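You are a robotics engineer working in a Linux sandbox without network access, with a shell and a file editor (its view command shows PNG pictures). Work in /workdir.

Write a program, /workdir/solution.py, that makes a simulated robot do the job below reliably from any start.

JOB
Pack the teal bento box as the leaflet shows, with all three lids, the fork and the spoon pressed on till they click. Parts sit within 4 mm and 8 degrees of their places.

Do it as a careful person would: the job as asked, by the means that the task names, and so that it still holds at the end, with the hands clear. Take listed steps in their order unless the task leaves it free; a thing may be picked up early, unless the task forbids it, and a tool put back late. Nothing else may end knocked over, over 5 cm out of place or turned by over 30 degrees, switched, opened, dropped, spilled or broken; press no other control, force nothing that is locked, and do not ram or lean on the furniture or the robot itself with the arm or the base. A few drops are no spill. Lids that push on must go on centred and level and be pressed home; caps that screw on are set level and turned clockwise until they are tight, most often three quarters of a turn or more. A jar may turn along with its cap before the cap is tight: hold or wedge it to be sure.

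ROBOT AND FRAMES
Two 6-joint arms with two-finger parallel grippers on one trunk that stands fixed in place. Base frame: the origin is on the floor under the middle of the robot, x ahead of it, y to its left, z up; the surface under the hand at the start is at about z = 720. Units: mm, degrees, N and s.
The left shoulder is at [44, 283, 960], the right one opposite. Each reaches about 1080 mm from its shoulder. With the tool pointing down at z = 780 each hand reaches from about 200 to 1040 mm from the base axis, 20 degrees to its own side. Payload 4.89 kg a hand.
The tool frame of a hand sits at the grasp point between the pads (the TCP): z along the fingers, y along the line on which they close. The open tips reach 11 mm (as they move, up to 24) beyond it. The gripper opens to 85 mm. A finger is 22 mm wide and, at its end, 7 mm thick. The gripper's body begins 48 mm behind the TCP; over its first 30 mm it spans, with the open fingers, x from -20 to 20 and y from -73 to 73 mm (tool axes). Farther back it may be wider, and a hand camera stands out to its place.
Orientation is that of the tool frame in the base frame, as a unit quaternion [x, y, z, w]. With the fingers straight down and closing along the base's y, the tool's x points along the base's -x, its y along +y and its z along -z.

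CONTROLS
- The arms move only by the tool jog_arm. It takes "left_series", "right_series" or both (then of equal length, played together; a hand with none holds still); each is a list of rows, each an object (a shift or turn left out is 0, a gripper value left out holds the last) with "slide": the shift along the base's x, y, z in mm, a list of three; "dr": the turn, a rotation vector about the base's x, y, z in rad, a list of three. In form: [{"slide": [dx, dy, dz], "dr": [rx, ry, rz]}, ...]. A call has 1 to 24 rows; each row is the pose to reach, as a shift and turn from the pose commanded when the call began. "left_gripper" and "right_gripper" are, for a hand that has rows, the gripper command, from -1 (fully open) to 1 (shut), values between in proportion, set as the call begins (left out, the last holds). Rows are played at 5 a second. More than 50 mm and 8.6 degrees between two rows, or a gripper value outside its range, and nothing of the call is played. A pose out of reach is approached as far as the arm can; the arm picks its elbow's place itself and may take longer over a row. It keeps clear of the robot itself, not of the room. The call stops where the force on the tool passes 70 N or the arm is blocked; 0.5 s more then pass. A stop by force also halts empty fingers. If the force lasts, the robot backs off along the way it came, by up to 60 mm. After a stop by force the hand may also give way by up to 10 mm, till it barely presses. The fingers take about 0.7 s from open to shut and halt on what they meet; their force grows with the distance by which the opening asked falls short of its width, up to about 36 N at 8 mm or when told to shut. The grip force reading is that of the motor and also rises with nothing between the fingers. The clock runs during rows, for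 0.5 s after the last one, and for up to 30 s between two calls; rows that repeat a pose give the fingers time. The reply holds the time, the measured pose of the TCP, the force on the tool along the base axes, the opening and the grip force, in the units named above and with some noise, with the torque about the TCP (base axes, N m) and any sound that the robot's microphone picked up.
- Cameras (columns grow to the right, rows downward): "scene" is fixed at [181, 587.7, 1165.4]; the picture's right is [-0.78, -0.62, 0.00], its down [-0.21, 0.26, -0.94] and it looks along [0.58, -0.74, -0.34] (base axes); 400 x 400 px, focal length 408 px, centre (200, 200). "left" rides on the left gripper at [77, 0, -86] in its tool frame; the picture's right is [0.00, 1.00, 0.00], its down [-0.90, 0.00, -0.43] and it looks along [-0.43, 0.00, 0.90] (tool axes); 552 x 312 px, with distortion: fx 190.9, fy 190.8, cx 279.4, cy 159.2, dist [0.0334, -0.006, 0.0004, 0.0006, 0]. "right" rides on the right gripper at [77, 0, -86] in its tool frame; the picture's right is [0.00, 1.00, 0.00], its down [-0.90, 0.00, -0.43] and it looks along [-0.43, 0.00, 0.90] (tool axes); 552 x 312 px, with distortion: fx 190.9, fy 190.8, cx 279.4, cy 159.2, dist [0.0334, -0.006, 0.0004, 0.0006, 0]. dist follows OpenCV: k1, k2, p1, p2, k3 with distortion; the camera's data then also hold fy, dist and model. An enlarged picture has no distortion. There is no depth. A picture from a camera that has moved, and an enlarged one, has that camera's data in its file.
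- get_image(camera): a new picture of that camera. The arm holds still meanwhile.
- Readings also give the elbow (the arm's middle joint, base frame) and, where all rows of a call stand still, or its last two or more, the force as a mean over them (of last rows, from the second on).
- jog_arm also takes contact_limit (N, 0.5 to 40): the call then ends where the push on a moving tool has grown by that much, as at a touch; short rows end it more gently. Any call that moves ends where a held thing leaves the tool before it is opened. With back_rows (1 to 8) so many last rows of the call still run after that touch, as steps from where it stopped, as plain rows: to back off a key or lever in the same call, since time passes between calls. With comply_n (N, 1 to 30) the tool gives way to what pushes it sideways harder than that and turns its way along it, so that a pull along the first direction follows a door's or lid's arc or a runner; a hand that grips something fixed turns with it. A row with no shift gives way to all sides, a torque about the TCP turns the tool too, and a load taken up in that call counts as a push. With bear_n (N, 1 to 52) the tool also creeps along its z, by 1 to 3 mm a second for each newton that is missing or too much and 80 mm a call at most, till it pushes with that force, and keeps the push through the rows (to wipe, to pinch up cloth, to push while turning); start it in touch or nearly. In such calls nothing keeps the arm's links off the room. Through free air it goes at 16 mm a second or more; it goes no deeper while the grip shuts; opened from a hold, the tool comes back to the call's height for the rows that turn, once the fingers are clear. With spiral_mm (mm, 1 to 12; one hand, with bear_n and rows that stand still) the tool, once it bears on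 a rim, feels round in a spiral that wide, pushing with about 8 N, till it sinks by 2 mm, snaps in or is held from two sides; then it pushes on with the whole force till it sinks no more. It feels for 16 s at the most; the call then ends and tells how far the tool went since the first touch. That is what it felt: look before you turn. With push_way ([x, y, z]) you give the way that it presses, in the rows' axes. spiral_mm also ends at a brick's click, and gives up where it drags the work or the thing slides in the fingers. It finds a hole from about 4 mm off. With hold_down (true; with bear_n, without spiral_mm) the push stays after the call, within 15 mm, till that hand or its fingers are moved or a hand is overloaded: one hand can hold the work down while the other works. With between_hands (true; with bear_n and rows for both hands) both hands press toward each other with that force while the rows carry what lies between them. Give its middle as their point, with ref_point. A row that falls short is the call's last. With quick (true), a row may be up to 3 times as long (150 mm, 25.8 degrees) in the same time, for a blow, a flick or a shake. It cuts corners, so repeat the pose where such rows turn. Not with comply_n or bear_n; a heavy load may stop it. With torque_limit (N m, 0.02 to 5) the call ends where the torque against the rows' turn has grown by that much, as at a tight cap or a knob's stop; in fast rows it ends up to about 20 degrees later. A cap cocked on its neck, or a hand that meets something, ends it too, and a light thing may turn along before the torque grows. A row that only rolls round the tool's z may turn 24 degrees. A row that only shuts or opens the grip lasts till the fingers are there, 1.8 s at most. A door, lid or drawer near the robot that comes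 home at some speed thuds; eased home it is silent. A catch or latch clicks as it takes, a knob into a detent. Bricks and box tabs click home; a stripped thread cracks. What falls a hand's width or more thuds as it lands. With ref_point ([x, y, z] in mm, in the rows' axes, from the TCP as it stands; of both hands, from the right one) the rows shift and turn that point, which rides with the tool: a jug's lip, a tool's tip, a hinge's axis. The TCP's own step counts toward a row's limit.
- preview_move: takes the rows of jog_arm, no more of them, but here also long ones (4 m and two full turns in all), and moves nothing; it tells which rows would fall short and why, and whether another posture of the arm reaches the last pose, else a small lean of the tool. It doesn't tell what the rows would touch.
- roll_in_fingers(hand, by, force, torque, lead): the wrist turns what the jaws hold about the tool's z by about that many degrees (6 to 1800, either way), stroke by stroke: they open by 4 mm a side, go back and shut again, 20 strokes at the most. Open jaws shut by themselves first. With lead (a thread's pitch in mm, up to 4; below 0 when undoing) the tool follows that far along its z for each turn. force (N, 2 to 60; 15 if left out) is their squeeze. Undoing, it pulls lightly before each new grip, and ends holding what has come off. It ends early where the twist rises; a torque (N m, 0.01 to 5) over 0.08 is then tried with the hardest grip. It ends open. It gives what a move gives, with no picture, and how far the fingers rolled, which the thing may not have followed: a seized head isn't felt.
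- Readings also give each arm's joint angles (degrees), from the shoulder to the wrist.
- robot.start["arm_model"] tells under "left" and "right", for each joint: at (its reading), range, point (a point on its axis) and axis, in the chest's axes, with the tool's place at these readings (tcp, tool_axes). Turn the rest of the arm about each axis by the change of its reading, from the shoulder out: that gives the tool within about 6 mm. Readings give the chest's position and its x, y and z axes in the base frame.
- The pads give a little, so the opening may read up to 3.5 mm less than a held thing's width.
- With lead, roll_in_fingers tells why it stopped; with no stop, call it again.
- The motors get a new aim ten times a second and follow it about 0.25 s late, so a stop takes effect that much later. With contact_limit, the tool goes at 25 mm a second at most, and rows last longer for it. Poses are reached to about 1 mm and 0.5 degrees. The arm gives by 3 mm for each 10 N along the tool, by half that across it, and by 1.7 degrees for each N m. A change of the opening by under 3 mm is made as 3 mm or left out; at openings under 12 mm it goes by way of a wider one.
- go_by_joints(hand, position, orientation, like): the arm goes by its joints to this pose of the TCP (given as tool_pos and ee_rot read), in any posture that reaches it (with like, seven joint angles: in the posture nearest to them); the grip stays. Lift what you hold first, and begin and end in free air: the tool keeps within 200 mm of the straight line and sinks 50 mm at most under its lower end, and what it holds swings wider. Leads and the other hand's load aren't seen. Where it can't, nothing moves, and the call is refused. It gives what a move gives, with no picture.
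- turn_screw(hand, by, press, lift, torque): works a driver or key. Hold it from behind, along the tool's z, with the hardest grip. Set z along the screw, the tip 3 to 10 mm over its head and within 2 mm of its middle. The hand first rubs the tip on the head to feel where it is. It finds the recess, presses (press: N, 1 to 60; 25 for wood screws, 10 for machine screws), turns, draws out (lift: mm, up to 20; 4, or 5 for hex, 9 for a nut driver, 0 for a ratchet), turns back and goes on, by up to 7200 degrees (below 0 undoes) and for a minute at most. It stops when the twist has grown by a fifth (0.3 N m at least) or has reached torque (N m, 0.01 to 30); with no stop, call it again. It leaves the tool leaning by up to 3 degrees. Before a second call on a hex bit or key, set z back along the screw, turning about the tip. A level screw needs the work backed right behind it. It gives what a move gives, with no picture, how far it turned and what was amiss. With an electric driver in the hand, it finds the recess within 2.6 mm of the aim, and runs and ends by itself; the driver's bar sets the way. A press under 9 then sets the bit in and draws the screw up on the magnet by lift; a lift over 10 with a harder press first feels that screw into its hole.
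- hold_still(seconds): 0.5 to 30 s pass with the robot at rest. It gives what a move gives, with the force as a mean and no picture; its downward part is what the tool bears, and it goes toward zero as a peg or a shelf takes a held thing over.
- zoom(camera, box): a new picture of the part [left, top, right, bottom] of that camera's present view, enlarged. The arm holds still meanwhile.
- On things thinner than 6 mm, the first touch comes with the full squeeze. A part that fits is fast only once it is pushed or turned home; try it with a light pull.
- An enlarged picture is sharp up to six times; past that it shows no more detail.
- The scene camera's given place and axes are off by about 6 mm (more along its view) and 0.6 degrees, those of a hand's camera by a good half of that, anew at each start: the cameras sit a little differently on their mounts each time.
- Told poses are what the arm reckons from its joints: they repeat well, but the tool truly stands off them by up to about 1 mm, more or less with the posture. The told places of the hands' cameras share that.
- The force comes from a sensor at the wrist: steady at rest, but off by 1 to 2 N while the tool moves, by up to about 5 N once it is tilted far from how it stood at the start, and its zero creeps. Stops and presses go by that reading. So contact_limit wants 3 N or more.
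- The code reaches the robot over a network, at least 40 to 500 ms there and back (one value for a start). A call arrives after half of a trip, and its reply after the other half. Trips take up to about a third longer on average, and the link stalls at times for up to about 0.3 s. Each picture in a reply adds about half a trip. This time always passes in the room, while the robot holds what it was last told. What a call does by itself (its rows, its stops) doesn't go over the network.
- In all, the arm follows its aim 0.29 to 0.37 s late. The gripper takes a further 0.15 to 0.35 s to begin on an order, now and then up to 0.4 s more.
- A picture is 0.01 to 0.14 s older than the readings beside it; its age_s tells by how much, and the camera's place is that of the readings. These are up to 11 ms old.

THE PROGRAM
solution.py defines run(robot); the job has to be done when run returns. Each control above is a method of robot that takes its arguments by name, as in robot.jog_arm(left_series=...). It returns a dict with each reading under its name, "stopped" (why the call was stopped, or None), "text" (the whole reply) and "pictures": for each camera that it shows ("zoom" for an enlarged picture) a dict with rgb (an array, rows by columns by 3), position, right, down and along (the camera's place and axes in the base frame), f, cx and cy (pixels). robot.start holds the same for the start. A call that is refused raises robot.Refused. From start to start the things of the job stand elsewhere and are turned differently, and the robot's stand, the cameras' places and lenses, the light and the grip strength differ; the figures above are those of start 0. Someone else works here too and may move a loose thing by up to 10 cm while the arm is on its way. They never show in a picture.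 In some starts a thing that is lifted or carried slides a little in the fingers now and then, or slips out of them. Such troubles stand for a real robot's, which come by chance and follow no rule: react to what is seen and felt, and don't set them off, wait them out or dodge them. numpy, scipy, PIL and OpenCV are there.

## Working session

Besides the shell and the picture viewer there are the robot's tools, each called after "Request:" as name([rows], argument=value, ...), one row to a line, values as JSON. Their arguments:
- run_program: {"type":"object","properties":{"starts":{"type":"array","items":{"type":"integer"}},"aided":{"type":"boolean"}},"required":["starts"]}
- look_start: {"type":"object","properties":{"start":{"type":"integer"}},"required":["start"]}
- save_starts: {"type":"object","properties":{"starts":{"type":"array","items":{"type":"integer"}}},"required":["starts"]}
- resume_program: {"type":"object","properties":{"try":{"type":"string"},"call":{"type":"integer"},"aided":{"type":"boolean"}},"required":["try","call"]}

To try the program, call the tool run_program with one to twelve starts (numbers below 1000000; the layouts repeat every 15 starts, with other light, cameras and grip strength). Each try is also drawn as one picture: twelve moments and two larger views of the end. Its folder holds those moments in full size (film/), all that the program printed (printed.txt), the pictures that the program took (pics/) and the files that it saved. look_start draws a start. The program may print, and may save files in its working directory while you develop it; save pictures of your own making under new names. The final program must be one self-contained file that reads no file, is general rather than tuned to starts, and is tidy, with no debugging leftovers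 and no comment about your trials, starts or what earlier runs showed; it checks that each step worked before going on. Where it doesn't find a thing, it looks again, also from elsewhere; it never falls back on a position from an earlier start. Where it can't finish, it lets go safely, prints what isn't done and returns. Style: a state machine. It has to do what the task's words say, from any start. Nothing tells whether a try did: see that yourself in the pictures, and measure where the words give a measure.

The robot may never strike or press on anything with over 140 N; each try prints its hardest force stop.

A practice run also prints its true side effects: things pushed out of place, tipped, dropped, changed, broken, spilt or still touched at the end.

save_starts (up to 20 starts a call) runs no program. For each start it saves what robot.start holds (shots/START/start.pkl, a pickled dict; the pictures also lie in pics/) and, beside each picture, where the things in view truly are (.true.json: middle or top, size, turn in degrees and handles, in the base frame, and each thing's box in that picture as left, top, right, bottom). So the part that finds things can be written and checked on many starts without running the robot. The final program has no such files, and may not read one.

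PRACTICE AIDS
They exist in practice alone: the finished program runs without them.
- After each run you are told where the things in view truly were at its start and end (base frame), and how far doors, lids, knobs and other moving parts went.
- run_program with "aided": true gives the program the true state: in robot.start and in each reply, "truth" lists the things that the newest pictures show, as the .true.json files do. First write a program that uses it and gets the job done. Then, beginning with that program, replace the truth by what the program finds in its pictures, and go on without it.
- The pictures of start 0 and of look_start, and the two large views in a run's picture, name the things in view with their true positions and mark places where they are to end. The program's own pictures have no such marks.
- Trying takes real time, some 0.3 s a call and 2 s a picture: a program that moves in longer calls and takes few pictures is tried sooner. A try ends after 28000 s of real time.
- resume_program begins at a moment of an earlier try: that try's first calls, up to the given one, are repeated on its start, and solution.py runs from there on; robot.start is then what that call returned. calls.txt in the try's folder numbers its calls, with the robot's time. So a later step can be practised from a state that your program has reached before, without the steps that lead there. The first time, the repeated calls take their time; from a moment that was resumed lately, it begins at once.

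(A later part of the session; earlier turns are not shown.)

```bash
cd /workdir && cat src/f_hand.py; cat dev/dbg.py dev/x_stop.py dev/build.sh
```

```text
# ---------------------------------------------------------------------------------------------
# A hand with its camera
# ---------------------------------------------------------------------------------------------

class Blocked(Exception):
    """A move did not end where it should."""


class Hand:
    """One arm: its readings, its moves and its pictures.

    `held` is the part between its fingers, with its pose in the tool frame. `board` is the board's
    frame as this arm's joints tell it.
    """

    def __init__(self, robot, name):
        self.robot, self.name = robot, name
        self.side = 1 if name == "left" else -1
        self.lens = robot.start["pictures"][name]
        self.mount, self.white, self.board, self.held = np.zeros(7), None, None, None
        self.heard_click = False
        self.read(robot.start)

    def read(self, reply):
        rotation = Rotation.from_quat(reply[self.name + "_ee_rot"]).as_matrix()
        self.pose = pose_of(reply[self.name + "_tool_pos"], rotation)
        self.width = float(np.clip(reply[self.name + "_grip_width"], 0, FULLY_OPEN + 1))
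        self.force = np.array(reply[self.name + "_contact_force"])
        self.squeeze = reply[self.name + "_grasp_force"]

    def listen(self, reply):
        self.heard_click |= any(word in sound for sound in re.findall("heard:.*", reply["text"]) for word in ("snap", "click"))

    @property
    def load(self):
        """Points around what the hand carries, in the tool frame."""
        return apply(self.held.pose, self.held.kind.shell) if self.held else np.zeros((0, 3))

    def play(self, poses, opening=None, **options):
        """Moves through the poses; returns why the move was stopped, or None."""
        if opening is not None:
            options[self.name + "_gripper"] = float(np.clip(1 - 2 * opening / FULLY_OPEN, -1, 1))
        poses = [row for start, end in zip([self.pose] + poses, poses) for row in rows_between(start, end, math.ceil(
            max(distance(start, end) / 48, np.linalg.norm(turn_between(start, end)) / 0.146, 1)))]
        for first in range(0, len(poses), 24):
            rows = [{"slide": (pose[:3, 3] - self.pose[:3, 3]).tolist(), "dr": turn_between(self.pose, pose).tolist()}
                    for pose in poses[first:first + 24]]
            reply = self.robot.jog_arm(**{self.name + "_series": rows}, **options)
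            self.read(reply)
            self.listen(reply)
            if reply["stopped"]:
                return reply["stopped"]
        return None

    def grip(self, opening):
        if self.play([self.pose] * 4, opening):
            self.play([self.pose] * 4, opening)

    def grips(self, kind, width):
        """Whether the jaws bear on a thing of that kind and width."""
        return self.squeeze > 0.5 and max(width - kind.give - 7.5, 1.2) < self.width < width + 3

    def take(self, thing, move):
        """Shuts the jaws on the thing, and tells whether they have it. A soft one is pinched as lightly as will do."""
        kind = thing.kind
        for tighter in (0, 1.2, 2.4) if kind.give else (10,):
            self.grip(move.width - kind.give - tighter)
            if self.grips(kind, move.width):
                self.held = Thing(kind, inverse(self.pose) @ thing.pose)
                self.held.pose[1, 3] = inverse(move.grasp)[1, 3]
                return True
            self.grip(jaw_opening(move.width + TAKING_GAP))
        return False

    def let_go(self, opening):
        self.held = None
        self.grip(opening)

    def slide(self, goal, step=25.0, **options):
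        """Moves in a straight line and settles there."""
        return self.play(straight_path(self.side, self.pose, goal, step) + [goal], **options)

    def within_reach(self, pose, spare=4.0):
        """The pose, drawn level toward the shoulder as far as it takes to reach it."""
        inward = shift(*(2 * unit((SHOULDER * (1, self.side, 1) - pose[:3, 3]) * (1, 1, 0))))
        for _ in range(200):
            if spare_reach(self.side, pose) >= spare:
                break
            pose = inward @ pose
        return pose

    def path_through(self, corners, step=40.0):
        return [row for start, end in zip(corners, corners[1:]) for row in straight_path(self.side, start, end, step)]

    def level_for(self, corners, terrain, opening):
        """The height of the TCP at which the hand and its load clear all along the way, seen or not."""
        rows = np.array(corners[:1] + self.path_through(corners, 20.0))
        rows[:, 2, 3] = 0
        carried = np.insert(np.vstack([apply(row, self.load) for row in rows]), 3, 0, axis=1)
        balls = np.vstack([robot_balls(self.side, rows, opening).reshape(-1, 4), carried])
        return max(terrain.lift_for(balls, 12.0), BOARD_Z + 36 - np.min(balls[:, 2] - balls[:, 3])) + 12.0

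    def above(self, pose, terrain, opening):
        """The pose, raised clear of all around it."""
        level = self.level_for([pose], terrain, opening)
        return self.within_reach(shift(z=max(level - pose[2, 3], 25)) @ pose)

    def travel(self, goal, terrain, opening=None):
        """Goes up, across and down to the goal."""
        routes = []
        for back in (0, 70, 140):
            detour = [shift(x=-back) @ self.pose, shift(x=-back) @ goal] if back else []
            corners = [self.pose] + detour + [goal]
            level = self.level_for(corners, terrain, max(self.width, opening or 0))
            routes.append((max(level, self.pose[2, 3], goal[2, 3]) + back / 10, level, corners))
        _, level, corners = min(routes, key=lambda route: route[0])
        high = [self.within_reach(shift(z=max(level - corner[2, 3], 0)) @ corner) for corner in corners]
        rows = []
        for leg in ([self.pose, high[0]], high, [high[-1], goal]):
            if distance(leg[0], leg[-1]) > 2 or leg is high:
                rows += [self.within_reach(row, 1.0) for row in self.path_through(leg) + [leg[-1]]]
        stopped = self.play(rows + [goal], opening)
        if stopped or distance(self.pose, goal) > 5:
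            raise Blocked(stopped or "the hand fell short of its goal")

    def feel_to(self, goal):
        """Goes to the goal, unless it touches something; returns how far short of the goal it ended."""
        self.play(straight_path(self.side, self.pose, goal, 5.0) + [goal], contact_limit=6)
        return distance(self.pose, goal)

    def push_down(self, goal, force, firm=True):
        """Pushes slowly to the goal, if firm on against it, with that force; returns how far above it it ended."""
        beyond = shift(z=(-0.6 * force - 3) * firm) @ goal
        step = max(0.8, distance(self.pose, beyond) / 22.5)
        self.play(straight_path(self.side, self.pose, beyond, step)[:24], contact_limit=force)
        return self.pose[2, 3] - goal[2, 3]

    def rise(self, height):
        stopped = self.slide(self.within_reach(shift(z=height) @ self.pose), 20.0)
        if stopped:
            raise Blocked(stopped)

    def peer(self, eye, target, terrain, roll=None, opening=FULLY_OPEN):
        """Brings the camera to look at the target from the eye, or from as near it as the arm gets."""
        roll = roll_of(self.side, self.pose) if roll is None else roll
        inward = 20 * unit((SHOULDER * (1, self.side, 1) - eye) * (1, 1, 0))
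        options = []
        for steps in range(16):
            place = eye + steps * inward
            camera = frame_along(place, target - place + (1e-3, 0, 0))
            poses = np.array([camera @ turn("z", about) @ inverse(CAMERA) for about in range(0, 360, 10)])
            rolls, tilts = roll_of(self.side, poses), tilt_of(poses)
            able = (spare_reach(self.side, poses) > 25) & (np.abs(rolls) < ROLL_LIMIT) & (tilts < 60)
            able &= terrain.room(robot_balls(self.side, poses, FULLY_OPEN) - (0, 0, 20, 0)).min(axis=1) >= AMPLE_ROOM
            costs = steps + np.abs(rolls - roll) / 30 + (tilts / 45) ** 2
            options += list(zip(costs[able], poses[able]))
        if not options:
            raise Blocked("there is no way to look at that spot")
        self.travel(min(options, key=lambda option: option[0])[1], terrain, opening)

    def picture(self, left, top, right, bottom):
        """An enlarged picture of that part of the camera's view, with the fingers marked as hiding it."""
        reply = self.robot.zoom(camera=self.name, box=[int(left), int(top), int(right), int(bottom)])
        picture = reply["pictures"]["zoom"]
        self.listen(reply)
        if self.white is None:
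            self.white = white_of(picture["rgb"])
        view = View(picture, self.pose[:3, 3], self.mount, self.white)
        view.width, self.pose = self.width, view.tool
        for body in finger_bodies(self.width):
            view.hide(apply(view.tool, body), 1.5)
        return view

    def look_at(self, points):
        """A picture that shows the points as large as it can."""
        rows, columns = np.shape(self.lens["rgb"])[:2]
        local = apply(inverse(self.pose @ CAMERA @ nudged(np.eye(4), self.mount)), points)
        pixels = local[:, :2] / np.maximum(local[:, 2:], 30) * self.lens["f"] + (self.lens["cx"], self.lens["cy"])
        low, high = np.clip([pixels.min(axis=0), pixels.max(axis=0)], 0, (columns, rows))
        half = np.clip(np.max((high - low + 8) / (columns, rows)), 0.2, 0.8) * np.array([columns, rows]) / 2
        middle = np.clip((low + high) / 2, half, (columns, rows) - half)
        return self.picture(*(middle - half), *(middle + half))


# ---- development only ----
import pickle as _pk, re as _re, time as _time
_shots=[]; _fits=[]; _log=open('log.txt','w'); _S={}
def _p(*a):
    print('%4d'%_S['r'].n,*a,file=_log,flush=True)
_picture=Hand.picture
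class _Spy:
    def __init__(s,r): s._r=r; s.start=r.start; s.Refused=r.Refused; s.last=r.start; s.n=0; s.truth={}; _S['r']=s
    def __getattr__(s,k):
        f=getattr(s._r,k)
        def g(**kw):
            s.last=r=f(**kw); s.n+=1
            if k=='zoom' and 'heard' in r['text']: _p('   ZOOM heard',[l for l in r['text'].split('\n') if 'heard' in l])
            if k!='zoom':
                h='left' if 'left_series' in kw else 'right'
                extra=[l for l in r['text'].split('\n') if l and not _re.match(r'(t:|left_|right_|chest|truth|\w+ joints allow)',l)]
                if extra or 'contact_limit' in kw or 'bear_n' in kw or (_S.get('state') in ('grasp','release') and len(kw.get(h+'_series',()))==4):
                    _p('    ',h[0],{a:b for a,b in kw.items() if 'series' not in a and 'gripper' not in a},np.array(r[h+'_tool_pos']),'F',np.array(r[h+'_contact_force']),'w',r[h+'_grip_width'],r[h+'_grasp_force'],_re.sub(r'\(\w+ hand\)|; the commanded pose is now the measured one|the force on the tool changed by as much as was asked|: ; the commanded pose now lies.*got|; the commanded pose now lies.*got','',' | '.join(extra))[:300])
            return r
        return g
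def _pic(self,*b):
    v=_picture(self,*b); p=dict(self.robot.last['pictures']['zoom'])
    p['jpg']=cv2.imencode('.png',np.asarray(p.pop('rgb')))[1]
    v.no=len(_shots)
    _shots.append(dict(p=p,pos=v.tool[:3,3].copy(),mount=self.mount.copy(),white=self.white,w=self.width,hand=self.name,call=self.robot.n,truth=self.robot.last.get('truth'),state=_S.get('state')))
    return v
Hand.picture=_pic
_kinds={k:v for k,v in list(globals().items()) if isinstance(v,Kind)}
def _oname(o): return next((k for k,v in _kinds.items() if v.outline is o),'BOX')
def _desc(a,b):
    return '%s rot %s'%(b[:3,3]-a[:3,3],np.degrees(turn_between(a,b)))
_fit=fit
def fit(outline,pose,views,spread,reach,*a,**k):
    r=_fit(outline,pose,views,spread,reach,*a,**k)
    if _S.get('state') not in ('survey','seek_box') or (outline is BOX and _S.get('state')=='survey'):
        _fits.append(dict(kind=_oname(outline),start=pose,pose=r.pose,views=[v.no for v in views],match=r.match,state=_S.get('state'),step=_S.get('step')))
        if _S.get('deep',0)==0: _p('     fit#%d'%(len(_fits)-1),_oname(outline),[v.no for v in views],'m %.2f sh %.2f'%(r.match,r.shown),r.pose[:3,3],'lean %.1f'%lean(r.pose),'d',_desc(pose,r.pose))
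    return r
def _quiet(name):
    f=globals()[name]
    def g(*a,**k):
        n=len(_fits); _S['deep']=1
        try: r=f(*a,**k)
        finally: _S['deep']=0
        F=_fits[n:]; i=next((j for j,x in enumerate(F) if x['match']==r.match and (name!='measure' or x['pose'] is r.pose)),0)
        if F and not _S.get('mute'): _p('     fit#%d'%(n+i),name,F[i]['views'],'m',' '.join(('*' if j==i else '')+'%.0f'%(100*x['match']) for j,x in enumerate(F)),'sh %.2f'%r.shown,F[i]['pose'][:3,3],'lean %.1f'%lean(F[i]['pose']),'d',_desc(a[1] if name=='measure' else F[0]['start'],F[i]['pose']))
        return r
    globals()[name]=g
_quiet('measure'); _quiet('measure_held')
_search=search_pose; _searches=[]
def _kn(kind): return next(k for k,v in _kinds.items() if v is kind)
def search_pose(kind,spot,views,terrain,levels,hints):
    P=_S['packer']; _searches.append(dict(kind=_kn(kind),spot=spot,views=[v.no for v in views],board=P.hand.board,box=P.box,levels=levels,call=P.robot.n,hints=hints,
        others=[(_kn(t.kind),t.pose) for t in P.things if t is not P.thing and not t.vague]))
    _S['mute']=1
    try: r=_search(kind,spot,views,terrain,levels,hints)
    finally: _S['mute']=0
    _p('     search#%d'%(len(_searches)-1),[v.no for v in views],r and 'm %.2f fit#%d'%(r.match,next(i for i,f in enumerate(_fits) if f['pose'] is r.pose)))
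    return r
_bel=believable
def believable(kind,found,views,terrain):
    r=_bel(kind,found,views,terrain); s=colour_share(kind,found.pose,views,terrain)
    if not r or s<0.7 or found.match<0.55: _p('     believable',kind.name,r,'m %.2f share %.2f'%(found.match,s))
    return r
_states=[]
def _wrap(name):
    f=getattr(Packer,name)
    def g(self):
        _S['state']=name; _S['packer']=self; _S['step']=self.step.name if self.step else ''; t=_time.process_time()
        if name not in('choose','judge'): _p(name)
        if name in('choose','survey'): _states.append(dict(call=self.robot.n,name=name,board=self.hand.board,box=self.box,shot=len(_shots),things=[(_kn(t.kind),t.pose,t.vague,t.packed) for t in self.things]))
        try: nxt=f(self)
        except Exception as e:
            _p('  !!',repr(e)); raise
        finally:
            if _time.process_time()-t>4: _p('  cpu %.0fs'%(_time.process_time()-t))
        if name=='choose' and nxt in(self.sight,self.grasp):
            m=self.move; _p('=====',self.step.name,'try',self.step.tries,'LR'[m.side<0],'cost %.1f'%m.cost,'staged'*m.staged,('PASS w%.0f%s'%(m.onward.width,'s'*m.onward.staged) if m.onward else ''),'w',m.width,'room %.1f'%m.room,'tilt %.0f %.0f'%(lean(self.thing.pose@m.grasp@DOWN),lean(m.place@m.grasp@DOWN)),self.thing.middle)
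        if name=='survey': _p('  found',[(t.kind.name[:6],*t.middle.round().astype(int).tolist()) for t in self.things if not t.packed and (t.vague or self.surveys==1)])
        if name=='calibrate_cameras':
            for h in self.hands.values(): _p(h.name,h.mount[:3],np.degrees(h.mount[3:6]),100*h.mount[6:],h.board[:3,3],heading(h.board))
        
        if name=='release': _p('  left at',_desc(self.move.place,self.thing.pose))
        if name=='judge': _p('  judged',self.thing.kind.name,np.array(self.errors_of(self.thing,self.step)) if self.thing.kind is self.step.kind else '',self.thing.packed,'->',nxt.__name__)
        if name=='examine':
            th=self.thing; T=[t for t in self.robot.last.get('truth') or _shots[-1]['truth'] or [] if 'centre' in t]; T=sorted(T,key=lambda t:np.linalg.norm(t['centre']-th.middle)+100*(th.kind.name.split()[-1] not in t['name']))
            _p('  examined',th.kind.name,nxt.__name__,th.middle,'lean %.0f'%lean(th.pose),'TRUE',*([T[0][k] for k in('name','centre','tilt','yaw')] if T else ''))
        if name in('make_room','put_aside','recover'): _p('  ->',nxt and nxt.__name__,self.thing and self.thing.kind.name)
        if name=='inspect': _p('  undone',[s.name for s in self.steps if s.thing is None][:3])
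        if _S.get('stop') and _S['stop'](self,name): return None
        return nxt
    g.__name__=name; setattr(Packer,name,g)
for _n in ('seek_box calibrate_cameras survey choose sight grasp carry set_down release press check recover finish inspect make_room put_aside examine judge hand_over').split():
    if hasattr(Packer,_n): _wrap(_n)
_run=run
def run(robot):
    np.set_printoptions(precision=1,suppress=True,linewidth=200)
    _S['r']=spy=_Spy(robot); import os; _p(os.getcwd())
    try: _run(spy)
    finally: _pk.dump(_shots,open('shots.pkl','wb')); _pk.dump(_fits,open('fits.pkl','wb')); _pk.dump(_searches,open('searches.pkl','wb')); _pk.dump(_states,open('states.pkl','wb')); _log.close()
def _stop(self,name):
    return self.troubles>=6 or (self.step is not None and self.step.tries>=7) or self.robot.n>1000
_S['stop']=_stop
#!/bin/bash
cd /workdir; cat src/[a-y]_*.py > solution.py
[ "$1" = final ] || cat dev/dbg.py $1 >> solution.py
python -m py_compile solution.py && wc -l solution.py; rm -rf __pycache__
```

```bash
cd /workdir && cat src/g_find.py
```

```text
# ---------------------------------------------------------------------------------------------
# Finding the box and the parts
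# ---------------------------------------------------------------------------------------------

def find_box(view):
    """The box's pose from one picture, or None."""
    teal = ((view.mask("teal") > 0.5) & (view.clear > 0)).astype(np.uint8)
    count, labels, stats, _ = cv2.connectedComponentsWithStats(teal)
    for label in 1 + np.argsort(-stats[1:count, cv2.CC_STAT_AREA])[:3]:
        points = view.on_level(np.argwhere(labels == label)[:, ::-1], BOARD_Z + RIM / 2)
        middle, _, angle = cv2.minAreaRect(points[:, :2].astype(np.float32))
        starts = [shift(*middle, BOARD_Z) @ turn("z", (about + 90) % 180 - 90) for about in (angle, angle + 90)]
        best = max((fit(BOX, start, [view], (30, 30, 8, 0, 0, 10), 25) for start in starts), key=lambda one: one.match)
        if best.match > 0.55 and best.shown > 0.6:
            return shift(z=BOARD_Z - best.pose[2, 3]) @ best.pose
    return None


def calibrate(views, box):
    """Fits the camera's mount and the box's pose to pictures of the box and the hand's own pads."""
    def errors(values):
        for view in views + pad_views:
            view.set_mount(values[:7])
        pose = nudged(box, values[7:])
        return np.concatenate([edge_errors(edges, pose, view) for edges, view in zip(on_box, views)]
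                              + [edge_errors(edges, view.tool, view) for edges, view in zip(on_pads, pad_views)])

    spread = np.array([4, 4, 4, 0.01, 0.01, 0.01, 0.004, 15, 15, 0.3, 1e-6, 1e-6, 0.03])
    values, pad_views = np.zeros(13), [copy(view) for view in views]
    for reach in (12, 9, 6, 4, 3, 2, 1.5, 1.2):
        on_box, on_pads = [], []
        for view, pad_view in zip(views, pad_views):
            bodies = finger_bodies(view.width)
            for one, hiding, margin in ((view, bodies, reach / 2), (pad_view, bodies[2:], 1.0)):
                one.set_mount(values[:7])
                one.clear = np.ones_like(one.clear)
                for body in hiding:
                    one.hide(apply(one.tool, body), margin)
            on_box.append(find_edges(BOX, nudged(box, values[7:]), view, reach))
            on_pads.append(find_edges(Outline(DARK, bodies[:2], shade=1), view.tool, pad_view, reach * 0.7))
        values = solve(errors, values, spread, reach / 2)
    seen = sum(edges["seen"] for edges in on_box + on_pads)
    return values[:7], Fit(nudged(box, values[7:]), np.sum(np.abs(errors(values)) < 0.8) / max(seen, 1), 1.0)


def plainest(*fits):
    """The first of the fits that matches about as well as any."""
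    best = max(one.match for one in fits)
    return next(one for one in fits if one.match >= best - 0.05 - 0.3 * (1 - best))


def levelled(kind, pose, levels=()):
    """The pose, turned level about the thing's middle and set down on the nearest of the levels."""
    frame = resting_frame(kind, pose)[1]
    middle = apply(inverse(frame) @ pose, kind.middle)
    flat = shift(*apply(pose, kind.middle)) @ turn("z", heading(frame)) @ shift(*-middle)
    flat[2, 3] = min(levels, key=lambda level: abs(level - flat[2, 3]), default=flat[2, 3])
    return flat @ inverse(frame) @ pose


def measure(kind, pose, views, terrain, levels, reach=8.0):
    """Fits a thing near the pose: flat on one of the levels, unless it plainly lies otherwise."""
    def fit_from(start, reach, rise, tilt):
        return fit(kind.outline, start, views, (reach, reach, rise, tilt, tilt, 10), reach, terrain)

    level = fit_from(levelled(kind, pose), reach, 4, 0)
    free = max(fit_from(level.pose, 2.4, 3, 10), fit_from(pose, 3, 3, 10), fit_from(pose, reach, reach, 10),
               key=lambda one: one.match)
    level = max(level, fit_from(levelled(kind, free.pose), 2.4, 3, 0), key=lambda one: one.match)
    possible = [one for one in (level, free) if apply(one.pose, kind.points)[:, 2].min() > min(levels) - 2.5]
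    return plainest(fit_from(levelled(kind, level.pose, levels), 2.4, 0, 0), *possible)


def measure_held(kind, held, width, view, others):
    """Fits a thing between the pads, where it may have slid or even swung; poses are in the tool frame."""
    def fit_within(spread, reach):
        return fit(kind.outline, view.tool @ held @ shape, [view], spread, reach, axes=view.tool[:3, :3])

    view = without_lookalikes(view, kind, others)
    squash = min((view.width + 1.2) / width, 1) if kind.give else 1
    shape = pose_of(rotation=held[:3, :3].T @ np.diag([1, squash, 1]) @ held[:3, :3])
    shape = shift(*kind.middle) @ shape @ shift(*-kind.middle)
    slides = [fit_within((3, 0.1, 3, 0, 0, 0), reach) for reach in (6, 12)]
    slid = plainest(fit_within((0.5, 0.1, 0.2, 0, 0, 0), 2), *(one for one in slides if one.match > 0.7))
    swung = plainest(*(fit_within((size, 0.3, size, 1, 2.5 * size, 1), reach) for size, reach in ((4, 4), (6, 9), (10, 18))))
    swing = math.degrees(np.linalg.norm(turn_between(slid.pose, swung.pose)))
    best = swung if swung.match > max(slid.match + 0.05 + 0.015 * min(swing, 16), 0.7) else slid
    return Fit(inverse(view.tool) @ best.pose @ np.linalg.inv(shape), best.match, best.shown)


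def colour_share(kind, pose, views, terrain):
    """The share of the thing's visible inside that has its colours, in the view that shows most of them."""
    points = apply(pose, kind.filling)
    shares = [0.0]
    for view in views:
        pixels = view.project(points)
        seen = (view.sample(view.clear, pixels) > 0.99) & terrain.shows(points, view.eye)
        if seen.mean() > 0.3:
            shares.append(float(view.sample(view.mask(*kind.outline.colours), pixels)[seen].mean()))
    return max(shares)


def believable(kind, found, views, terrain):
    """Whether a fit's outline lies on edges; a patchy one will do if the colour is right throughout."""
    return found.match >= max(0.35, 0.78 - 0.6 * colour_share(kind, found.pose, views, terrain))


def still_there(thing, views, terrain):
    """False if the views plainly show that the thing is no longer where it was."""
    points = apply(thing.pose, thing.kind.skin)
    if np.mean(terrain.height(points) > points[:, 2]) > 0.7:
        return True
    found = fit(thing.kind.outline, thing.pose, views, (2, 2, 0, 0, 0, 2), 3, terrain)
    return found.shown < 0.25 or (distance(found.pose, thing.pose) < 3 and believable(thing.kind, found, views, terrain))


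def follow_box(box, views):
    """The pose of the open box, if the views show that it has been pushed; else the given pose."""
    found = fit(BOX, box, views, (8, 8, 0, 0, 0, 4), 8)
    if found.match < 0.6:
        others = [fit(BOX, start, views, (8, 8, 0, 0, 0, 4), 8) for start in map(find_box, views) if start is not None]
        found = max([found] + others, key=lambda one: one.match)
    pose = max((found.pose @ turn("z", about) for about in (0, 180)), key=lambda pose: pose[:3, 0] @ box[:3, 0])
    moved = np.linalg.norm(apply(pose, BOX.bodies[0]) - apply(box, BOX.bodies[0]), axis=1).max()
    return shift(z=box[2, 3] - pose[2, 3]) @ pose if found.match > 0.55 and moved > 2 else box


def without_lookalikes(view, kind, things):
    """The view, with the things that have the kind's colours marked as hiding what they cover."""
    view = copy(view)
    view.clear = view.clear.copy()
    for thing in things:
        colour = view.sample(view.mask(*kind.outline.colours), view.project(apply(thing.pose, thing.kind.skin)))
        if (thing.kind is kind or colour.mean() > 0.4) and view.depth(thing.middle) > thing.kind.radius + 20:
            for body in thing.bodies():
                view.hide(body, 1.5)
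    return view


class Likeness:
    """Rates many poses of a thing at once by how its colours fill the views around a spot."""

    WAYS = circle(1, 0, 12)[:, :2]

    def __init__(self, kind, spot, views, terrain):
        self.kind, self.corner = kind, spot[:2] - (kind.radius + 90)
        ticks = np.arange(0, 2 * kind.radius + 180, 1.5)
        cells = block(ticks + self.corner[0], ticks + self.corner[1], (0,))
        self.heights = terrain.height(cells).reshape(len(ticks), -1).astype(np.float32)
        self.sights = [sight for sight in (self.sight(view, spot) for view in views) if sight]

    def ground(self, points):
        cells = np.clip(np.round((points[..., :2] - self.corner) / 1.5).astype(int), 0, len(self.heights) - 1)
        return self.heights[cells[..., 0], cells[..., 1]]

    def sight(self, view, spot):
        """What a view tells: the thing's blob, the distance from it, and down to what height each pixel sees."""
        scale = view.focal / view.depth(spot)
        blob = ((view.mask(*self.kind.outline.colours) > 0.5) & (view.clear > 0)).astype(np.uint8)
        blob = cv2.morphologyEx(blob, cv2.MORPH_OPEN, np.ones((3, 3)))
        _, labels, stats, middles = cv2.connectedComponentsWithStats(cv2.morphologyEx(blob, cv2.MORPH_CLOSE, np.ones((5, 5))))
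        areas = stats[:, cv2.CC_STAT_AREA] / scale ** 2
        areas *= np.linalg.norm(middles - view.project(spot), axis=1) / scale < self.kind.radius + 30
        areas[0] = 0
        if areas.max() < 25:
            return None
        blob = (areas > 0.2 * areas.max())[labels]
        outside = cv2.distanceTransform((~blob & (view.clear > 0)).astype(np.uint8), cv2.DIST_L2, 3) / scale
        pixels = np.argwhere(np.ones_like(blob[::3, ::3]))[:, ::-1] * 3
        floor = np.full(len(pixels), TABLE_Z - 20, np.float32)
        for z in np.arange(self.heights.min(), min(self.heights.max(), BOARD_Z + 90), 1.5):
            floor[self.ground(view.on_level(pixels, z)) >= z - 0.1] = z
        floor = cv2.resize(floor.reshape(blob[::3, ::3].shape), None, fx=3, fy=3, interpolation=cv2.INTER_NEAREST)
        inside = np.argwhere(blob)[:, ::-1]
        return view, scale, outside, floor, (inside @ self.WAYS.T).max(axis=0), inside.mean(axis=0)

    def middle(self):
        """The point nearest to the rays through the middles of the blobs."""
        matrix, target = 1e-4 * np.eye(3), np.zeros(3)
        for view, *_, pixel in self.sights:
            point = view.on_level(pixel, BOARD_Z + 20)[0]
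            off_ray = np.eye(3) - 0.98 * np.outer(*[unit(point - view.eye)] * 2)
            matrix, target = matrix + off_ray, target + (off_ray + 1e-4 * np.eye(3) / len(self.sights)) @ point
        return np.linalg.solve(matrix, target)

    def misfit(self, poses):
        """Roughly in mm: how far the thing sticks out of the blobs, falls short of them, sinks in or floats."""
        points = self.kind.skin @ np.swapaxes(poses[:, :3, :3], 1, 2) + poses[:, None, :3, 3]
        heights = points[..., 2] - self.ground(points)
        total = np.zeros(len(poses))
        for view, scale, outside, floor, reach, _ in self.sights:
            pixels = view.project(points)
            seen = points[..., 2] > view.sample(floor, pixels) - 4
            total += 3 * np.mean(np.where(seen, np.minimum(view.sample(outside, pixels), 12), 0.2), axis=1)
            total += np.mean(np.clip((reach - (pixels @ self.WAYS.T).max(axis=1)) / scale, 0, 12), axis=1)
        sunk, floating = np.clip(-heights - 4, 0, 6).mean(axis=1), np.clip(heights.min(axis=1) - 2, 0, 15)
        return total / len(self.sights) + 2 * sunk + 0.15 * floating

    def best_poses(self, count):
        """Lets a crowd of poses creep toward a better fit; returns the best that differ from each other."""
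        def strewn(poses, mm, degrees):
            turns = Rotation.from_rotvec(random.normal(0, math.radians(degrees), (len(poses), 3))).as_matrix()
            moved = poses.copy()
            moved[:, :3, :3] = turns @ poses[:, :3, :3]
            moved[:, :3, 3] += (poses - moved)[:, :3, :3] @ self.kind.middle + random.normal(0, mm, (len(poses), 3))
            return moved

        random = np.random.default_rng(0)
        crowd = strewn(np.repeat(shift(*(self.middle() - self.kind.middle))[None], 4000, axis=0), 3, 360)
        crowd = crowd[np.argsort(self.misfit(crowd))[:60]]
        for size in np.geomspace(7, 0.4, 16):
            brood = np.stack([crowd] + [strewn(crowd, size, min(2.2 * size, 70 * size / self.kind.radius)) for _ in range(24)])
            misfits = self.misfit(brood.reshape(-1, 4, 4)).reshape(brood.shape[:2])
            crowd = brood[misfits.argmin(axis=0), np.arange(len(crowd))]
        best = []
        for pose in crowd[np.argsort(misfits.min(axis=0))]:
            gaps = [cdist(apply(pose, self.kind.skin), apply(other, self.kind.skin)).min(axis=1).mean() for other in best]
            if len(best) < count and min(gaps, default=np.inf) > 0.14 * self.kind.radius:
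                best.append(pose)
        return best


def search_pose(kind, spot, views, terrain, levels, hints=()):
    """The fit of a thing that lies at one of the hinted poses, or else anyhow near the spot; or None."""
    likeness = Likeness(kind, spot, views, terrain)
    if not likeness.sights:
        return None
    hinted = [measure(kind, hint, views, terrain, [hint[2, 3]], 4.0) for hint in hints]
    hinted = [one for one in hinted if one.match > 0.4 and colour_share(kind, one.pose, views, terrain) > 0.8]
    starts = [kind.turned(pose, about) for pose in likeness.best_poses(4) for about in (UPRIGHT, OVERTURNED)
              if not kind.reversible or (pose @ about)[2, 2] >= 0]
    fits = [measure(kind, start, views, terrain, levels, 4.0) for start in starts]
    misfits = likeness.misfit(np.array([one.pose for one in fits]))
    scores = [one.match for one in hinted] + [one.match - misfit / 8 + 0.02 * one.pose[2, 2] for one, misfit in zip(fits, misfits)]
    return (hinted + fits)[np.argmax(scores)] if max(scores) > 0.15 else None


CELL = 2.0


def footprint(bodies, shape, origin):
    """The cells that the bodies cover, seen from above, in a map that begins at `origin`."""
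    cells = np.zeros(shape, np.uint8)
    for body in bodies:
        corners = np.round(16 * (body[:, :2] - origin)[:, ::-1] / CELL).astype(np.int32)
        cv2.fillConvexPoly(cells, cv2.convexHull(corners), 1, shift=4)
    return cells


def widened(cells, margin):
    return cv2.dilate(cells, np.ones((2 * margin + 1,) * 2, np.uint8))


@cache
def stencils(kind):
    """The poses in which a thing is laid out about the origin, each with a filter that answers to it."""
    half = math.ceil(kind.radius / CELL) + 5
    found = []
    for about in range(0, 360, 15) if kind is PICK else range(0, min(360 // len(kind.turns), 180), 6):
        pose = turn("z", about) @ kind.settled(LYING if kind is PICK else UPRIGHT)
        inside = footprint([apply(pose, body) for body in kind.outline.bodies], (2 * half + 1,) * 2, -half * CELL)
        ring = widened(inside, 4) - inside
        found.append((pose, (inside / inside.sum() - 0.6 * ring / ring.sum()).astype(np.float32)))
    return found


class TableMap:
    """The table seen from above, put together from several views."""

    def __init__(self, views, board, box, things):
        self.views, self.board, self.things = views, board, list(things)
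        self.terrain = Terrain(board, box, things)
        xs, ys = np.arange(-280, 260, CELL), np.arange(-480, 480, CELL)
        cells = block(xs, ys, (0,)).reshape(len(xs), len(ys), 3)
        self.origin = cells[0, 0, :2].copy()
        self.leaflet = (cells[..., 0] > 185) & (np.abs(cells[..., 1]) < 250)
        self.ground = apply(board, cells)
        heights = self.terrain.height(self.ground).astype(np.float32)
        self.ground[..., 2] = cv2.medianBlur(cv2.morphologyEx(heights, cv2.MORPH_OPEN, np.ones((8, 8))), 3)

    def count(self, kind):
        return sum(thing.kind is kind for thing in self.things)

    def cells_of(self, bodies):
        return footprint([apply(inverse(self.board), body) for body in bodies], self.leaflet.shape, self.origin)

    def colour(self, colours, height):
        """How much of the colours lies at that height over each cell, known things and the leaflet aside."""
        total, weight = 0.0, 0.01
        for view in self.views:
            pixels = view.project(self.ground + height * UP)
            clear = view.sample(view.clear, pixels)
            total, weight = total + clear * view.sample(view.mask(*colours), pixels), weight + clear
        colour = total / weight * ~self.leaflet
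        for thing in self.things:
            cells = self.cells_of(thing.bodies())
            if np.sum(colour * cells) > 0.2 * cells.sum():
                colour *= 1 - widened(cells, 2)
        return colour

    def likely_poses(self, kind, count):
        poses, filters = zip(*stencils(kind))
        colour = self.colour(kind.outline.colours, apply(poses[0], kind.outline.bodies[0])[:, 2].mean())
        scores = np.array([cv2.filter2D(colour, -1, one, borderType=cv2.BORDER_CONSTANT) for one in filters])
        best, found = scores.max(axis=0), []
        while len(found) < count and best.max() > 0.15:
            cell = np.unravel_index(np.argmax(best), best.shape)
            rest = poses[np.argmax(scores[:, cell[0], cell[1]])]
            found.append(pose_of(self.ground[cell], self.board[:3, :3]) @ rest)
            best[widened(self.cells_of([apply(found[-1], kind.points)]), 6) > 0] = 0
        return found

    def confirm(self, kind, pose):
        """The best fit of a thing at the pose, either way round; None unless outline and colour agree."""
        views = [view for view in self.views
                 if view.sample(view.clear, view.project(apply(pose, kind.filling))).mean() > 0.3]
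        if not views:
            return None
        middle = shift(*apply(pose, kind.middle))
        lopsided = len(kind.turns) == 1 or kind is PICK
        starts = [middle @ turn("z", about) @ inverse(middle) @ pose for about in (0, 180)[:1 + lopsided]]
        best = max((fit(kind.outline, start, views, (8, 8, 5, 6, 6, 8), 8, self.terrain) for start in starts),
                   key=lambda one: one.match)
        return best if best.match > 0.45 and colour_share(kind, best.pose, views, self.terrain) > 0.65 else None

    def find(self, kind, count):
        """Adds up to `count` things of the kind, lying as they are laid out, to the known things."""
        fits = [self.confirm(kind, pose) for pose in self.likely_poses(kind, count + 2)]
        for one in sorted(filter(None, fits), key=lambda one: -one.match):
            thing = Thing(kind, one.pose)
            if count and all(np.linalg.norm(thing.middle - other.middle) > 12 for other in self.things):
                self.things.append(thing)
                count -= 1

    def guess(self, kind, blanks):
        """Adds a vague thing where most of the kind's colour is left, away from the spots that proved blank.

        Tells whether there is such a place.
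        """
        guesses = []
        for height in (3, 15, 30):
            colour = cv2.GaussianBlur(self.colour(kind.outline.colours, height), (0, 0), min(kind.radius / 3, 12) / CELL)
            for blank in blanks:
                colour *= np.linalg.norm(self.ground - blank, axis=2) > 35
            cell = np.unravel_index(np.argmax(colour), colour.shape)
            guesses.append((colour[cell], self.ground[cell] + height * UP))
        share, spot = max(guesses, key=lambda guess: guess[0])
        if share > 0.04:
            self.things.append(Thing(kind, shift(*(spot - kind.middle)), vague=True))
        return share > 0.04
```

```bash
cd /workdir && cat dev/lg.sh dev/ed.py dev/vf.py dev/t1.py; ls dev; grep -n "" runs/023_start25/log.txt | cut -c1-200 | sed -n 1,90p
```

```text
#!/bin/bash
# lg.sh run [from] [to]
awk -v a=${2:-0} -v b=${3:-99999} '$1>=a && $1<=b' /workdir/runs/$1/log.txt | grep -vE '^ *[0-9]+ (sight|grasp|carry|set_down|release|check)$' | sed -E 's/ +/ /g; s/\[ /[/g; s/ \]/]/g; s/\{.contact_limit.: ([0-9.]+)\}/cl\1/; s/ \{\}//; s/stopped in //' | cut -c1-${W:-170}
def sub(f,a,b):
    f='/workdir/'+f; s=open(f).read(); assert s.count(a)==1,(f,a,s.count(a)); open(f,'w').write(s.replace(a,b))
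def cut(f,a,b,new):
    f='/workdir/'+f; s=open(f).read(); i=s.index(a); j=s.index(b,i) if b else len(s); open(f,'w').write(s[:i]+new+s[j:])
import sys; sys.path.insert(0,'/workdir/dev')
from lib import *
# vf.py run fitno...   draws the fits ; 'sN' = plain shot N
run=sys.argv[1]; V=shots(run); F=pickle.load(open(f'/workdir/runs/{run}/fits.pkl','rb')); ims=[]
for a in sys.argv[2:]:
    if a[0]=='s': im=show(V[int(a[1:])]); cv2.putText(im,a,(3,12),0,.45,(0,0,255),1); ims.append(im); continue
    f=F[int(a)]; o=BOX if f['kind']=='BOX' else globals()[f['kind']].outline
    for n in f['views']:
        im=draw(V[n],o,f['pose']); cv2.putText(im,f'{a}:{n}',(3,12),0,.45,(0,0,255),1); ims.append(im)
grid(ims,3)
import sys,json,time; sys.path.insert(0,'/workdir/dev')
from lib import *
NAMES={'divider':DIVIDER,'tofu':TOFU_POT,'pepper':PEPPER_POT,'pot lid':POT_LID,'carrot':CARROT_CUP,'broccoli':BROCCOLI_CUP,'wrap':WRAP,'pick':PICK,'bento lid':BIG_LID,'ice':ICE_PACK,'fork':FORK,'spoon':SPOON}
def layout(s):
    T={}
    for f in glob.glob(f'shots/{s}/pics/*.true.json'):
        d=json.load(open(f)); d=d if isinstance(d,list) else d.get('things',d)
        for t in d: T[(t['name'],tuple(t.get('centre',t.get('top',()))))]=t
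    th=[]
    for t in T.values():
        k=[v for n,v in NAMES.items() if n in t['name']]
        if not k or 'pusher' in t['name']: continue
        k=k[0]; c=np.array(t['centre']); y=t['yaw']
        if k is DIVIDER: R=turn('z',y+90)
        elif k is PICK: R=turn('z',y-90)@turn('y',90)
        elif k is BIG_LID: R=turn('z',y+180)
        elif k in(FORK,SPOON): R=turn('z',y+180)
        else: R=turn('z',y)
        p=shift(*c)@R@shift(*-k.middle)
        if k is not PICK and t['tilt']>2: p[2,3]=729
        if k is PICK: p[2,3]=(735.35 if c[2]>730 else 726.35)
        elif k not in (FORK,SPOON): p[2,3]=729 if p[2,3]>724 else 720
        th.append(Thing(k,p))
    f=[t for t in th if t.kind is FORK]
    d=[t for t in th if t.kind is DIVIDER]
    B=shift(f[0].middle[0]+100,f[0].middle[1]+276,729) if f else shift(d[0].middle[0]-20,min(t.middle[1] for t in d)-360,729)
    return B,th
if __name__=='__main__':
  for s in map(int,sys.argv[1:]):
    B,th=layout(s); L=B@shift(z=42.7)@turn('z',90)
    S=[(DIVIDER,B@shift(0,-37,3)),(DIVIDER,B@shift(0,37,3)),(PEPPER_POT,B@shift(37,-75,3)),(TOFU_POT,B@shift(-37,-75,3)),(POT_LID,B@shift(37,-75,24.3)),(POT_LID,B@shift(-37,-75,24.3)),(CARROT_CUP,B@shift(37,0,3)),(BROCCOLI_CUP,B@shift(-37,0,3)),(WRAP,B@shift(37,75,3)),(WRAP,B@shift(-37,75,3)),(PICK,B@shift(37,75,15)),(PICK,B@shift(-37,75,15)),(BIG_LID,L),(ICE_PACK,L@shift(0,-49,11)),(FORK,L@shift(-1,32,15)),(SPOON,L@shift(-1,64,15))]
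    out=[];t0=time.time()
    for k,pl in S:
        c=[t for t in th if t.kind is k and not t.packed]
        if not c: out.append(k.name[:5]+':?'); th.append(Thing(k,pl,True)); continue
        ms=[(plan_move(k,t.pose,pl,Terrain(B,B,[o for o in th if o is not t])),t) for t in c]
        ms=[m for m in ms if m[0]]
        if not ms: out.append(k.name[:5]+':NONE'); t=c[0]
        else:
            m,t=min(ms,key=lambda m:m[0].cost)
            out.append('%s:%s%.0f%s/%.0f'%(k.name[:5],'LR'[m.side<0],m.cost,'s'*m.staged,lean(m.place@m.grasp@DOWN))+'/%.1f'%rate_poses(m.side,(m.place@m.grasp)[None],m.width+LEAVING_GAP,Terrain(B,B,[o for o in th if o is not t]))[1][0])
        t.pose=pl@shift(z=-8*(k is PICK));t.packed=True
    print(s,B[:2,3],'%.0fs'%(time.time()-t0),' '.join(out),flush=True)
build.sh
colors.py
dbg.py
ed.py
g1.py
g2.py
g3.py
g4.py
g5.py
g6.py
g7.py
g8.py
h0.py
h1.py
leaf.py
lg.sh
lib.py
m1.py
m2.py
m3.py
m4.py
m5.py
m6.py
mont.py
ortho.py
src_019
src_020
src_023
t1.py
t10.py
t2.py
t3.py
t4.py
t5.py
t6.py
t7.py
t8.py
t9.py
vf.py
x_grip.py
x_stop.py
1:   0 /workdir/runs/023_start25
2:   0 seek_box
3:   4 calibrate_cameras
4:  28 left [-3.3  0.3  2.4] [ 0.2 -0.1  0.1] [0.] [847.6 -29.7 729.1] -0.122025838414319
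5:  28 right [-0.6 -1.1 -2.2] [0.2 0.1 0. ] [0.1] [846.8 -31.  729.1] 0.05986058952141031
6:  28 survey
7:  47      fit#0 BOX [11, 12, 13, 14, 15, 16, 17, 18] m 0.71 sh 0.32 [847.3 -31.  729.1] lean 0.0 d [ 0.4  0.  -0. ] rot [ 0.   0.  -0.2]
8:  47   cpu 6s
9:  47   found [('big li', 941, -379, 745), ('ice pa', 833, -210, 739), ('pot li', 647, 147, 733), ('pot li', 643, 45, 733), ('spoon', 687, -308, 743), ('carrot', 848, 210, 748), ('brocco', 757, 205, 
10:  48 ===== right divider try 1 L cost 3.6   w 3 room 13.1 tilt 15 16 [871.3 331.8 747. ]
11:  48 sight
12:  52      fit#6 measure [19, 20] m 76 76 75 77 76 *76 sh 0.76 [873.6 330.9 729.1] lean 0.0 d [ 2.6 -1.   0.1] rot [-0.4 -0.6  0. ]
13:  52 grasp
14:  54      l {'contact_limit': 6} [869.9 331.6 773.1] F [1.7 0.5 0.8] w 22.4 0.0 
15:  55      l {} [870.  331.3 773.2] F [ 2.2 -0.9  0.3] w 2.9 30.0 
16:  55 carry
17:  57      fit#9 measure_held [21] m 86 86 *95 95 97 sh 0.45 [844.7 -66.7 789.7] lean 6.4 d [-2.8  0.3  0.3] rot [ 0.1 -6.1 -0.2]
18:  57 set_down
19:  60      l {'contact_limit': 6} [850.6 -68.3 817.3] F [ 1.7 -0.9  0.7] w 2.9 29.7 
20:  62      l {'contact_limit': 8} [851.9 -68.7 811. ] F [ 1.4 -3.8  1.2] w 3.2 29.8 stopped in row 8 : 
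21:  62   !! Blocked('the divider did not enter its seat')
22:  62 recover
23:  64   -> carry divider
24:  64 carry
25:  66      fit#13 measure_held [22] m 92 *95 98 100 97 sh 0.45 [847.7 -66.9 787. ] lean 0.5 d [ 0.  -0.  -1.9] rot [ 0. -0.  0.]
26:  66 set_down
27:  69      l {'contact_limit': 6} [851.5 -68.5 817.6] F [ 1.  -0.5  0.1] w 2.9 29.5 
28:  71      l {'contact_limit': 8} [851.6 -65.3 809.8] F [1.9 0.7 0.4] w 2.9 29.7 stopped in row 9 : 
29:  71   !! Blocked('the divider did not enter its seat')
30:  71 recover
31:  73   -> carry divider
32:  73 carry
33:  75      fit#17 measure_held [23] m *94 97 97 98 98 sh 0.46 [847.9 -66.5 789.3] lean 0.2 d [-0. -0. -0.] rot [ 0. -0.  0.]
34:  75 set_down
35:  78      l {'contact_limit': 6} [852.8 -67.9 818.5] F [0.9 0.2 0.5] w 2.9 30.3 
36:  80      l {'contact_limit': 8} [851.8 -66.2 810.6] F [ 1.4 -0.4  0.7] w 2.9 29.9 stopped in row 8 : 
37:  80   !! Blocked('the divider did not enter its seat')
38:  80 recover
39:  82   -> carry divider
40:  82 carry
41:  84      fit#23 measure_held [24] m 94 *97 97 100 94 sh 0.44 [851.  -66.5 789.2] lean 0.2 d [ 3.  -0.  -0.9] rot [ 0. -0.  0.]
42:  84 set_down
43:  87      l {'contact_limit': 6} [847.6 -67.9 819.5] F [ 1.1 -0.3  0.5] w 2.9 29.5 
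44:  89      l {'contact_limit': 8} [847.8 -66.5 814.8] F [ 1.1 -0.5  1. ] w 2.9 30.0 stopped in row 7 : 
45:  89   !! Blocked('the divider did not enter its seat')
46:  89 recover
47:  91   -> carry divider
48:  91 carry
49:  93      fit#27 measure_held [25] m *92 95 97 94 95 sh 0.45 [847.  -66.9 789.5] lean 0.3 d [-0.  0.  0.] rot [-0. -0. -0.]
50:  93 set_down
51:  96      l {'contact_limit': 6} [847.3 -66.1 818.8] F [1.7 0.1 0.1] w 2.9 29.6 
52:  98      l {'contact_limit': 8} [848.3 -65.7 813.6] F [1.5 0.2 0.8] w 2.9 29.6 stopped in row 6 : 
53:  98   !! Blocked('the divider did not enter its seat')
54:  98 recover
55: 100   -> carry divider
56: 100 carry
57: 102      fit#34 measure_held [26] m 92 92 *95 97 98 sh 0.43 [851.1 -66.3 790.5] lean 1.0 d [2.7 0.1 0.8] rot [ 0.1 -0.6  0. ]
58: 102 set_down
59: 105      l {'contact_limit': 6} [846.1 -67.9 818.4] F [1.3 0.  0.2] w 2.9 30.0 
60: 107      l {'contact_limit': 8} [846.1 -68.4 814.1] F [ 1.8 -0.5  0.8] w 2.9 30.0 stopped in row 7 : 
61: 107   !! Blocked('the divider did not enter its seat')
62: 107 recover
63: 109   -> put_aside divider
```

```bash
cd /workdir && for d in runs/023_*; do echo $d $(grep -E '!!' $d/log.txt | sed -E "s/ +/ /g; s/!! Blocked//; s/did not enter its seat/miss/; s/met something on (its|their) way down/met/" | cut -c1-50 | tr '\n' ';'); done; grep -h -A3 "===== .* divider" runs/023_*/log.txt | grep -c =====; for d in runs/023_*; do awk '/===== .*divider/{f=1} /===== pepper/{f=0} f && /contact_limit.: 8/{printf "%s ", $0; print ""} f&&/judged/' $d/log.txt | sed -E 's/ +/ /g' | cut -c1-110; done | grep -E "judged" | cut -c1-60 | tr '\n' ';'
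```

```text
runs/023_start22 101 ('stopped in row 9 (right hand): the held thi;
runs/023_start23 208 ('stopped in row 11 (left hand): the held thi;
runs/023_start25 62 ('the divider miss'); 71 ('the divider miss'); 80 ('the divider miss'); 89 ('the divider miss'); 98 ('the divider miss'); 107 ('the divider miss');
runs/023_start26 65 ('the divider miss'); 106 ('the divider miss');
runs/023_start27 227 ('the wrap met'); 233 ('the wrap met'); 239 ('the wrap met'); 245 ('the wrap met'); 251 ('the wrap met'); 257 ('the wrap met');
runs/023_start28
runs/023_start29 164 ('the pot lid miss'); 171 ('the pot lid miss'); 178 ('the pot lid miss'); 216 ('stopped in row 7 (left hand): the held thin; 277 ('stopped in row 9 (left hand): the held thin;
runs/023_start30
runs/023_start31
runs/023_start33 243 ('stopped in row 11 (right hand): the held th;
runs/023_start34 82 ('the divider miss');
runs/023_start35
23
 71 judged divider [0.8 0. 0.3] True -> choose; 91 judged divider [0.6 0. 0.3] True -> choose; 66 judged divider [0.4 0. 0. ] True -> choose; 86 judged divider [0.7 0. 0.1] True -> choose; 80 judged divider [0.8 0. 0. ] True -> choose; 121 judged divider [1.1 0. 0.2] True -> choose; 66 judged divider [2.1 0. 0. ] True -> choose; 86 judged divider [ 0.5 -0. 0.1] True -> choose; 66 judged divider [ 0.2 -0. 0.1] True -> choose; 86 judged divider [ 0.6 -0. 0.1] True -> choose; 66 judged divider [ 0.3 -0. 0.4] True -> choose; 86 judged divider [0.4 0. 0.3] True -> choose; 68 judged divider [ 0.9 -0. 0.1] True -> choose; 89 judged divider [0.3 0. 0.1] True -> choose; 69 judged divider [ 1.5 -0. 0. ] True -> choose; 89 judged divider [ 1.2 -0. 0. ] True -> choose; 66 judged divider [0.3 0. 0.1] True -> choose; 86 judged divider [ 0.4 -0. 0.1] True -> choose; 68 judged divider [0.6 0.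 0.5] True -> choose; 97 judged divider [ 3.2 -0. 0.1] True -> choose; 71 judged divider [0.8 0. 0.3] True -> choose; 91 judged divider [ 0.1 -0. 0.2] True -> choose;
```

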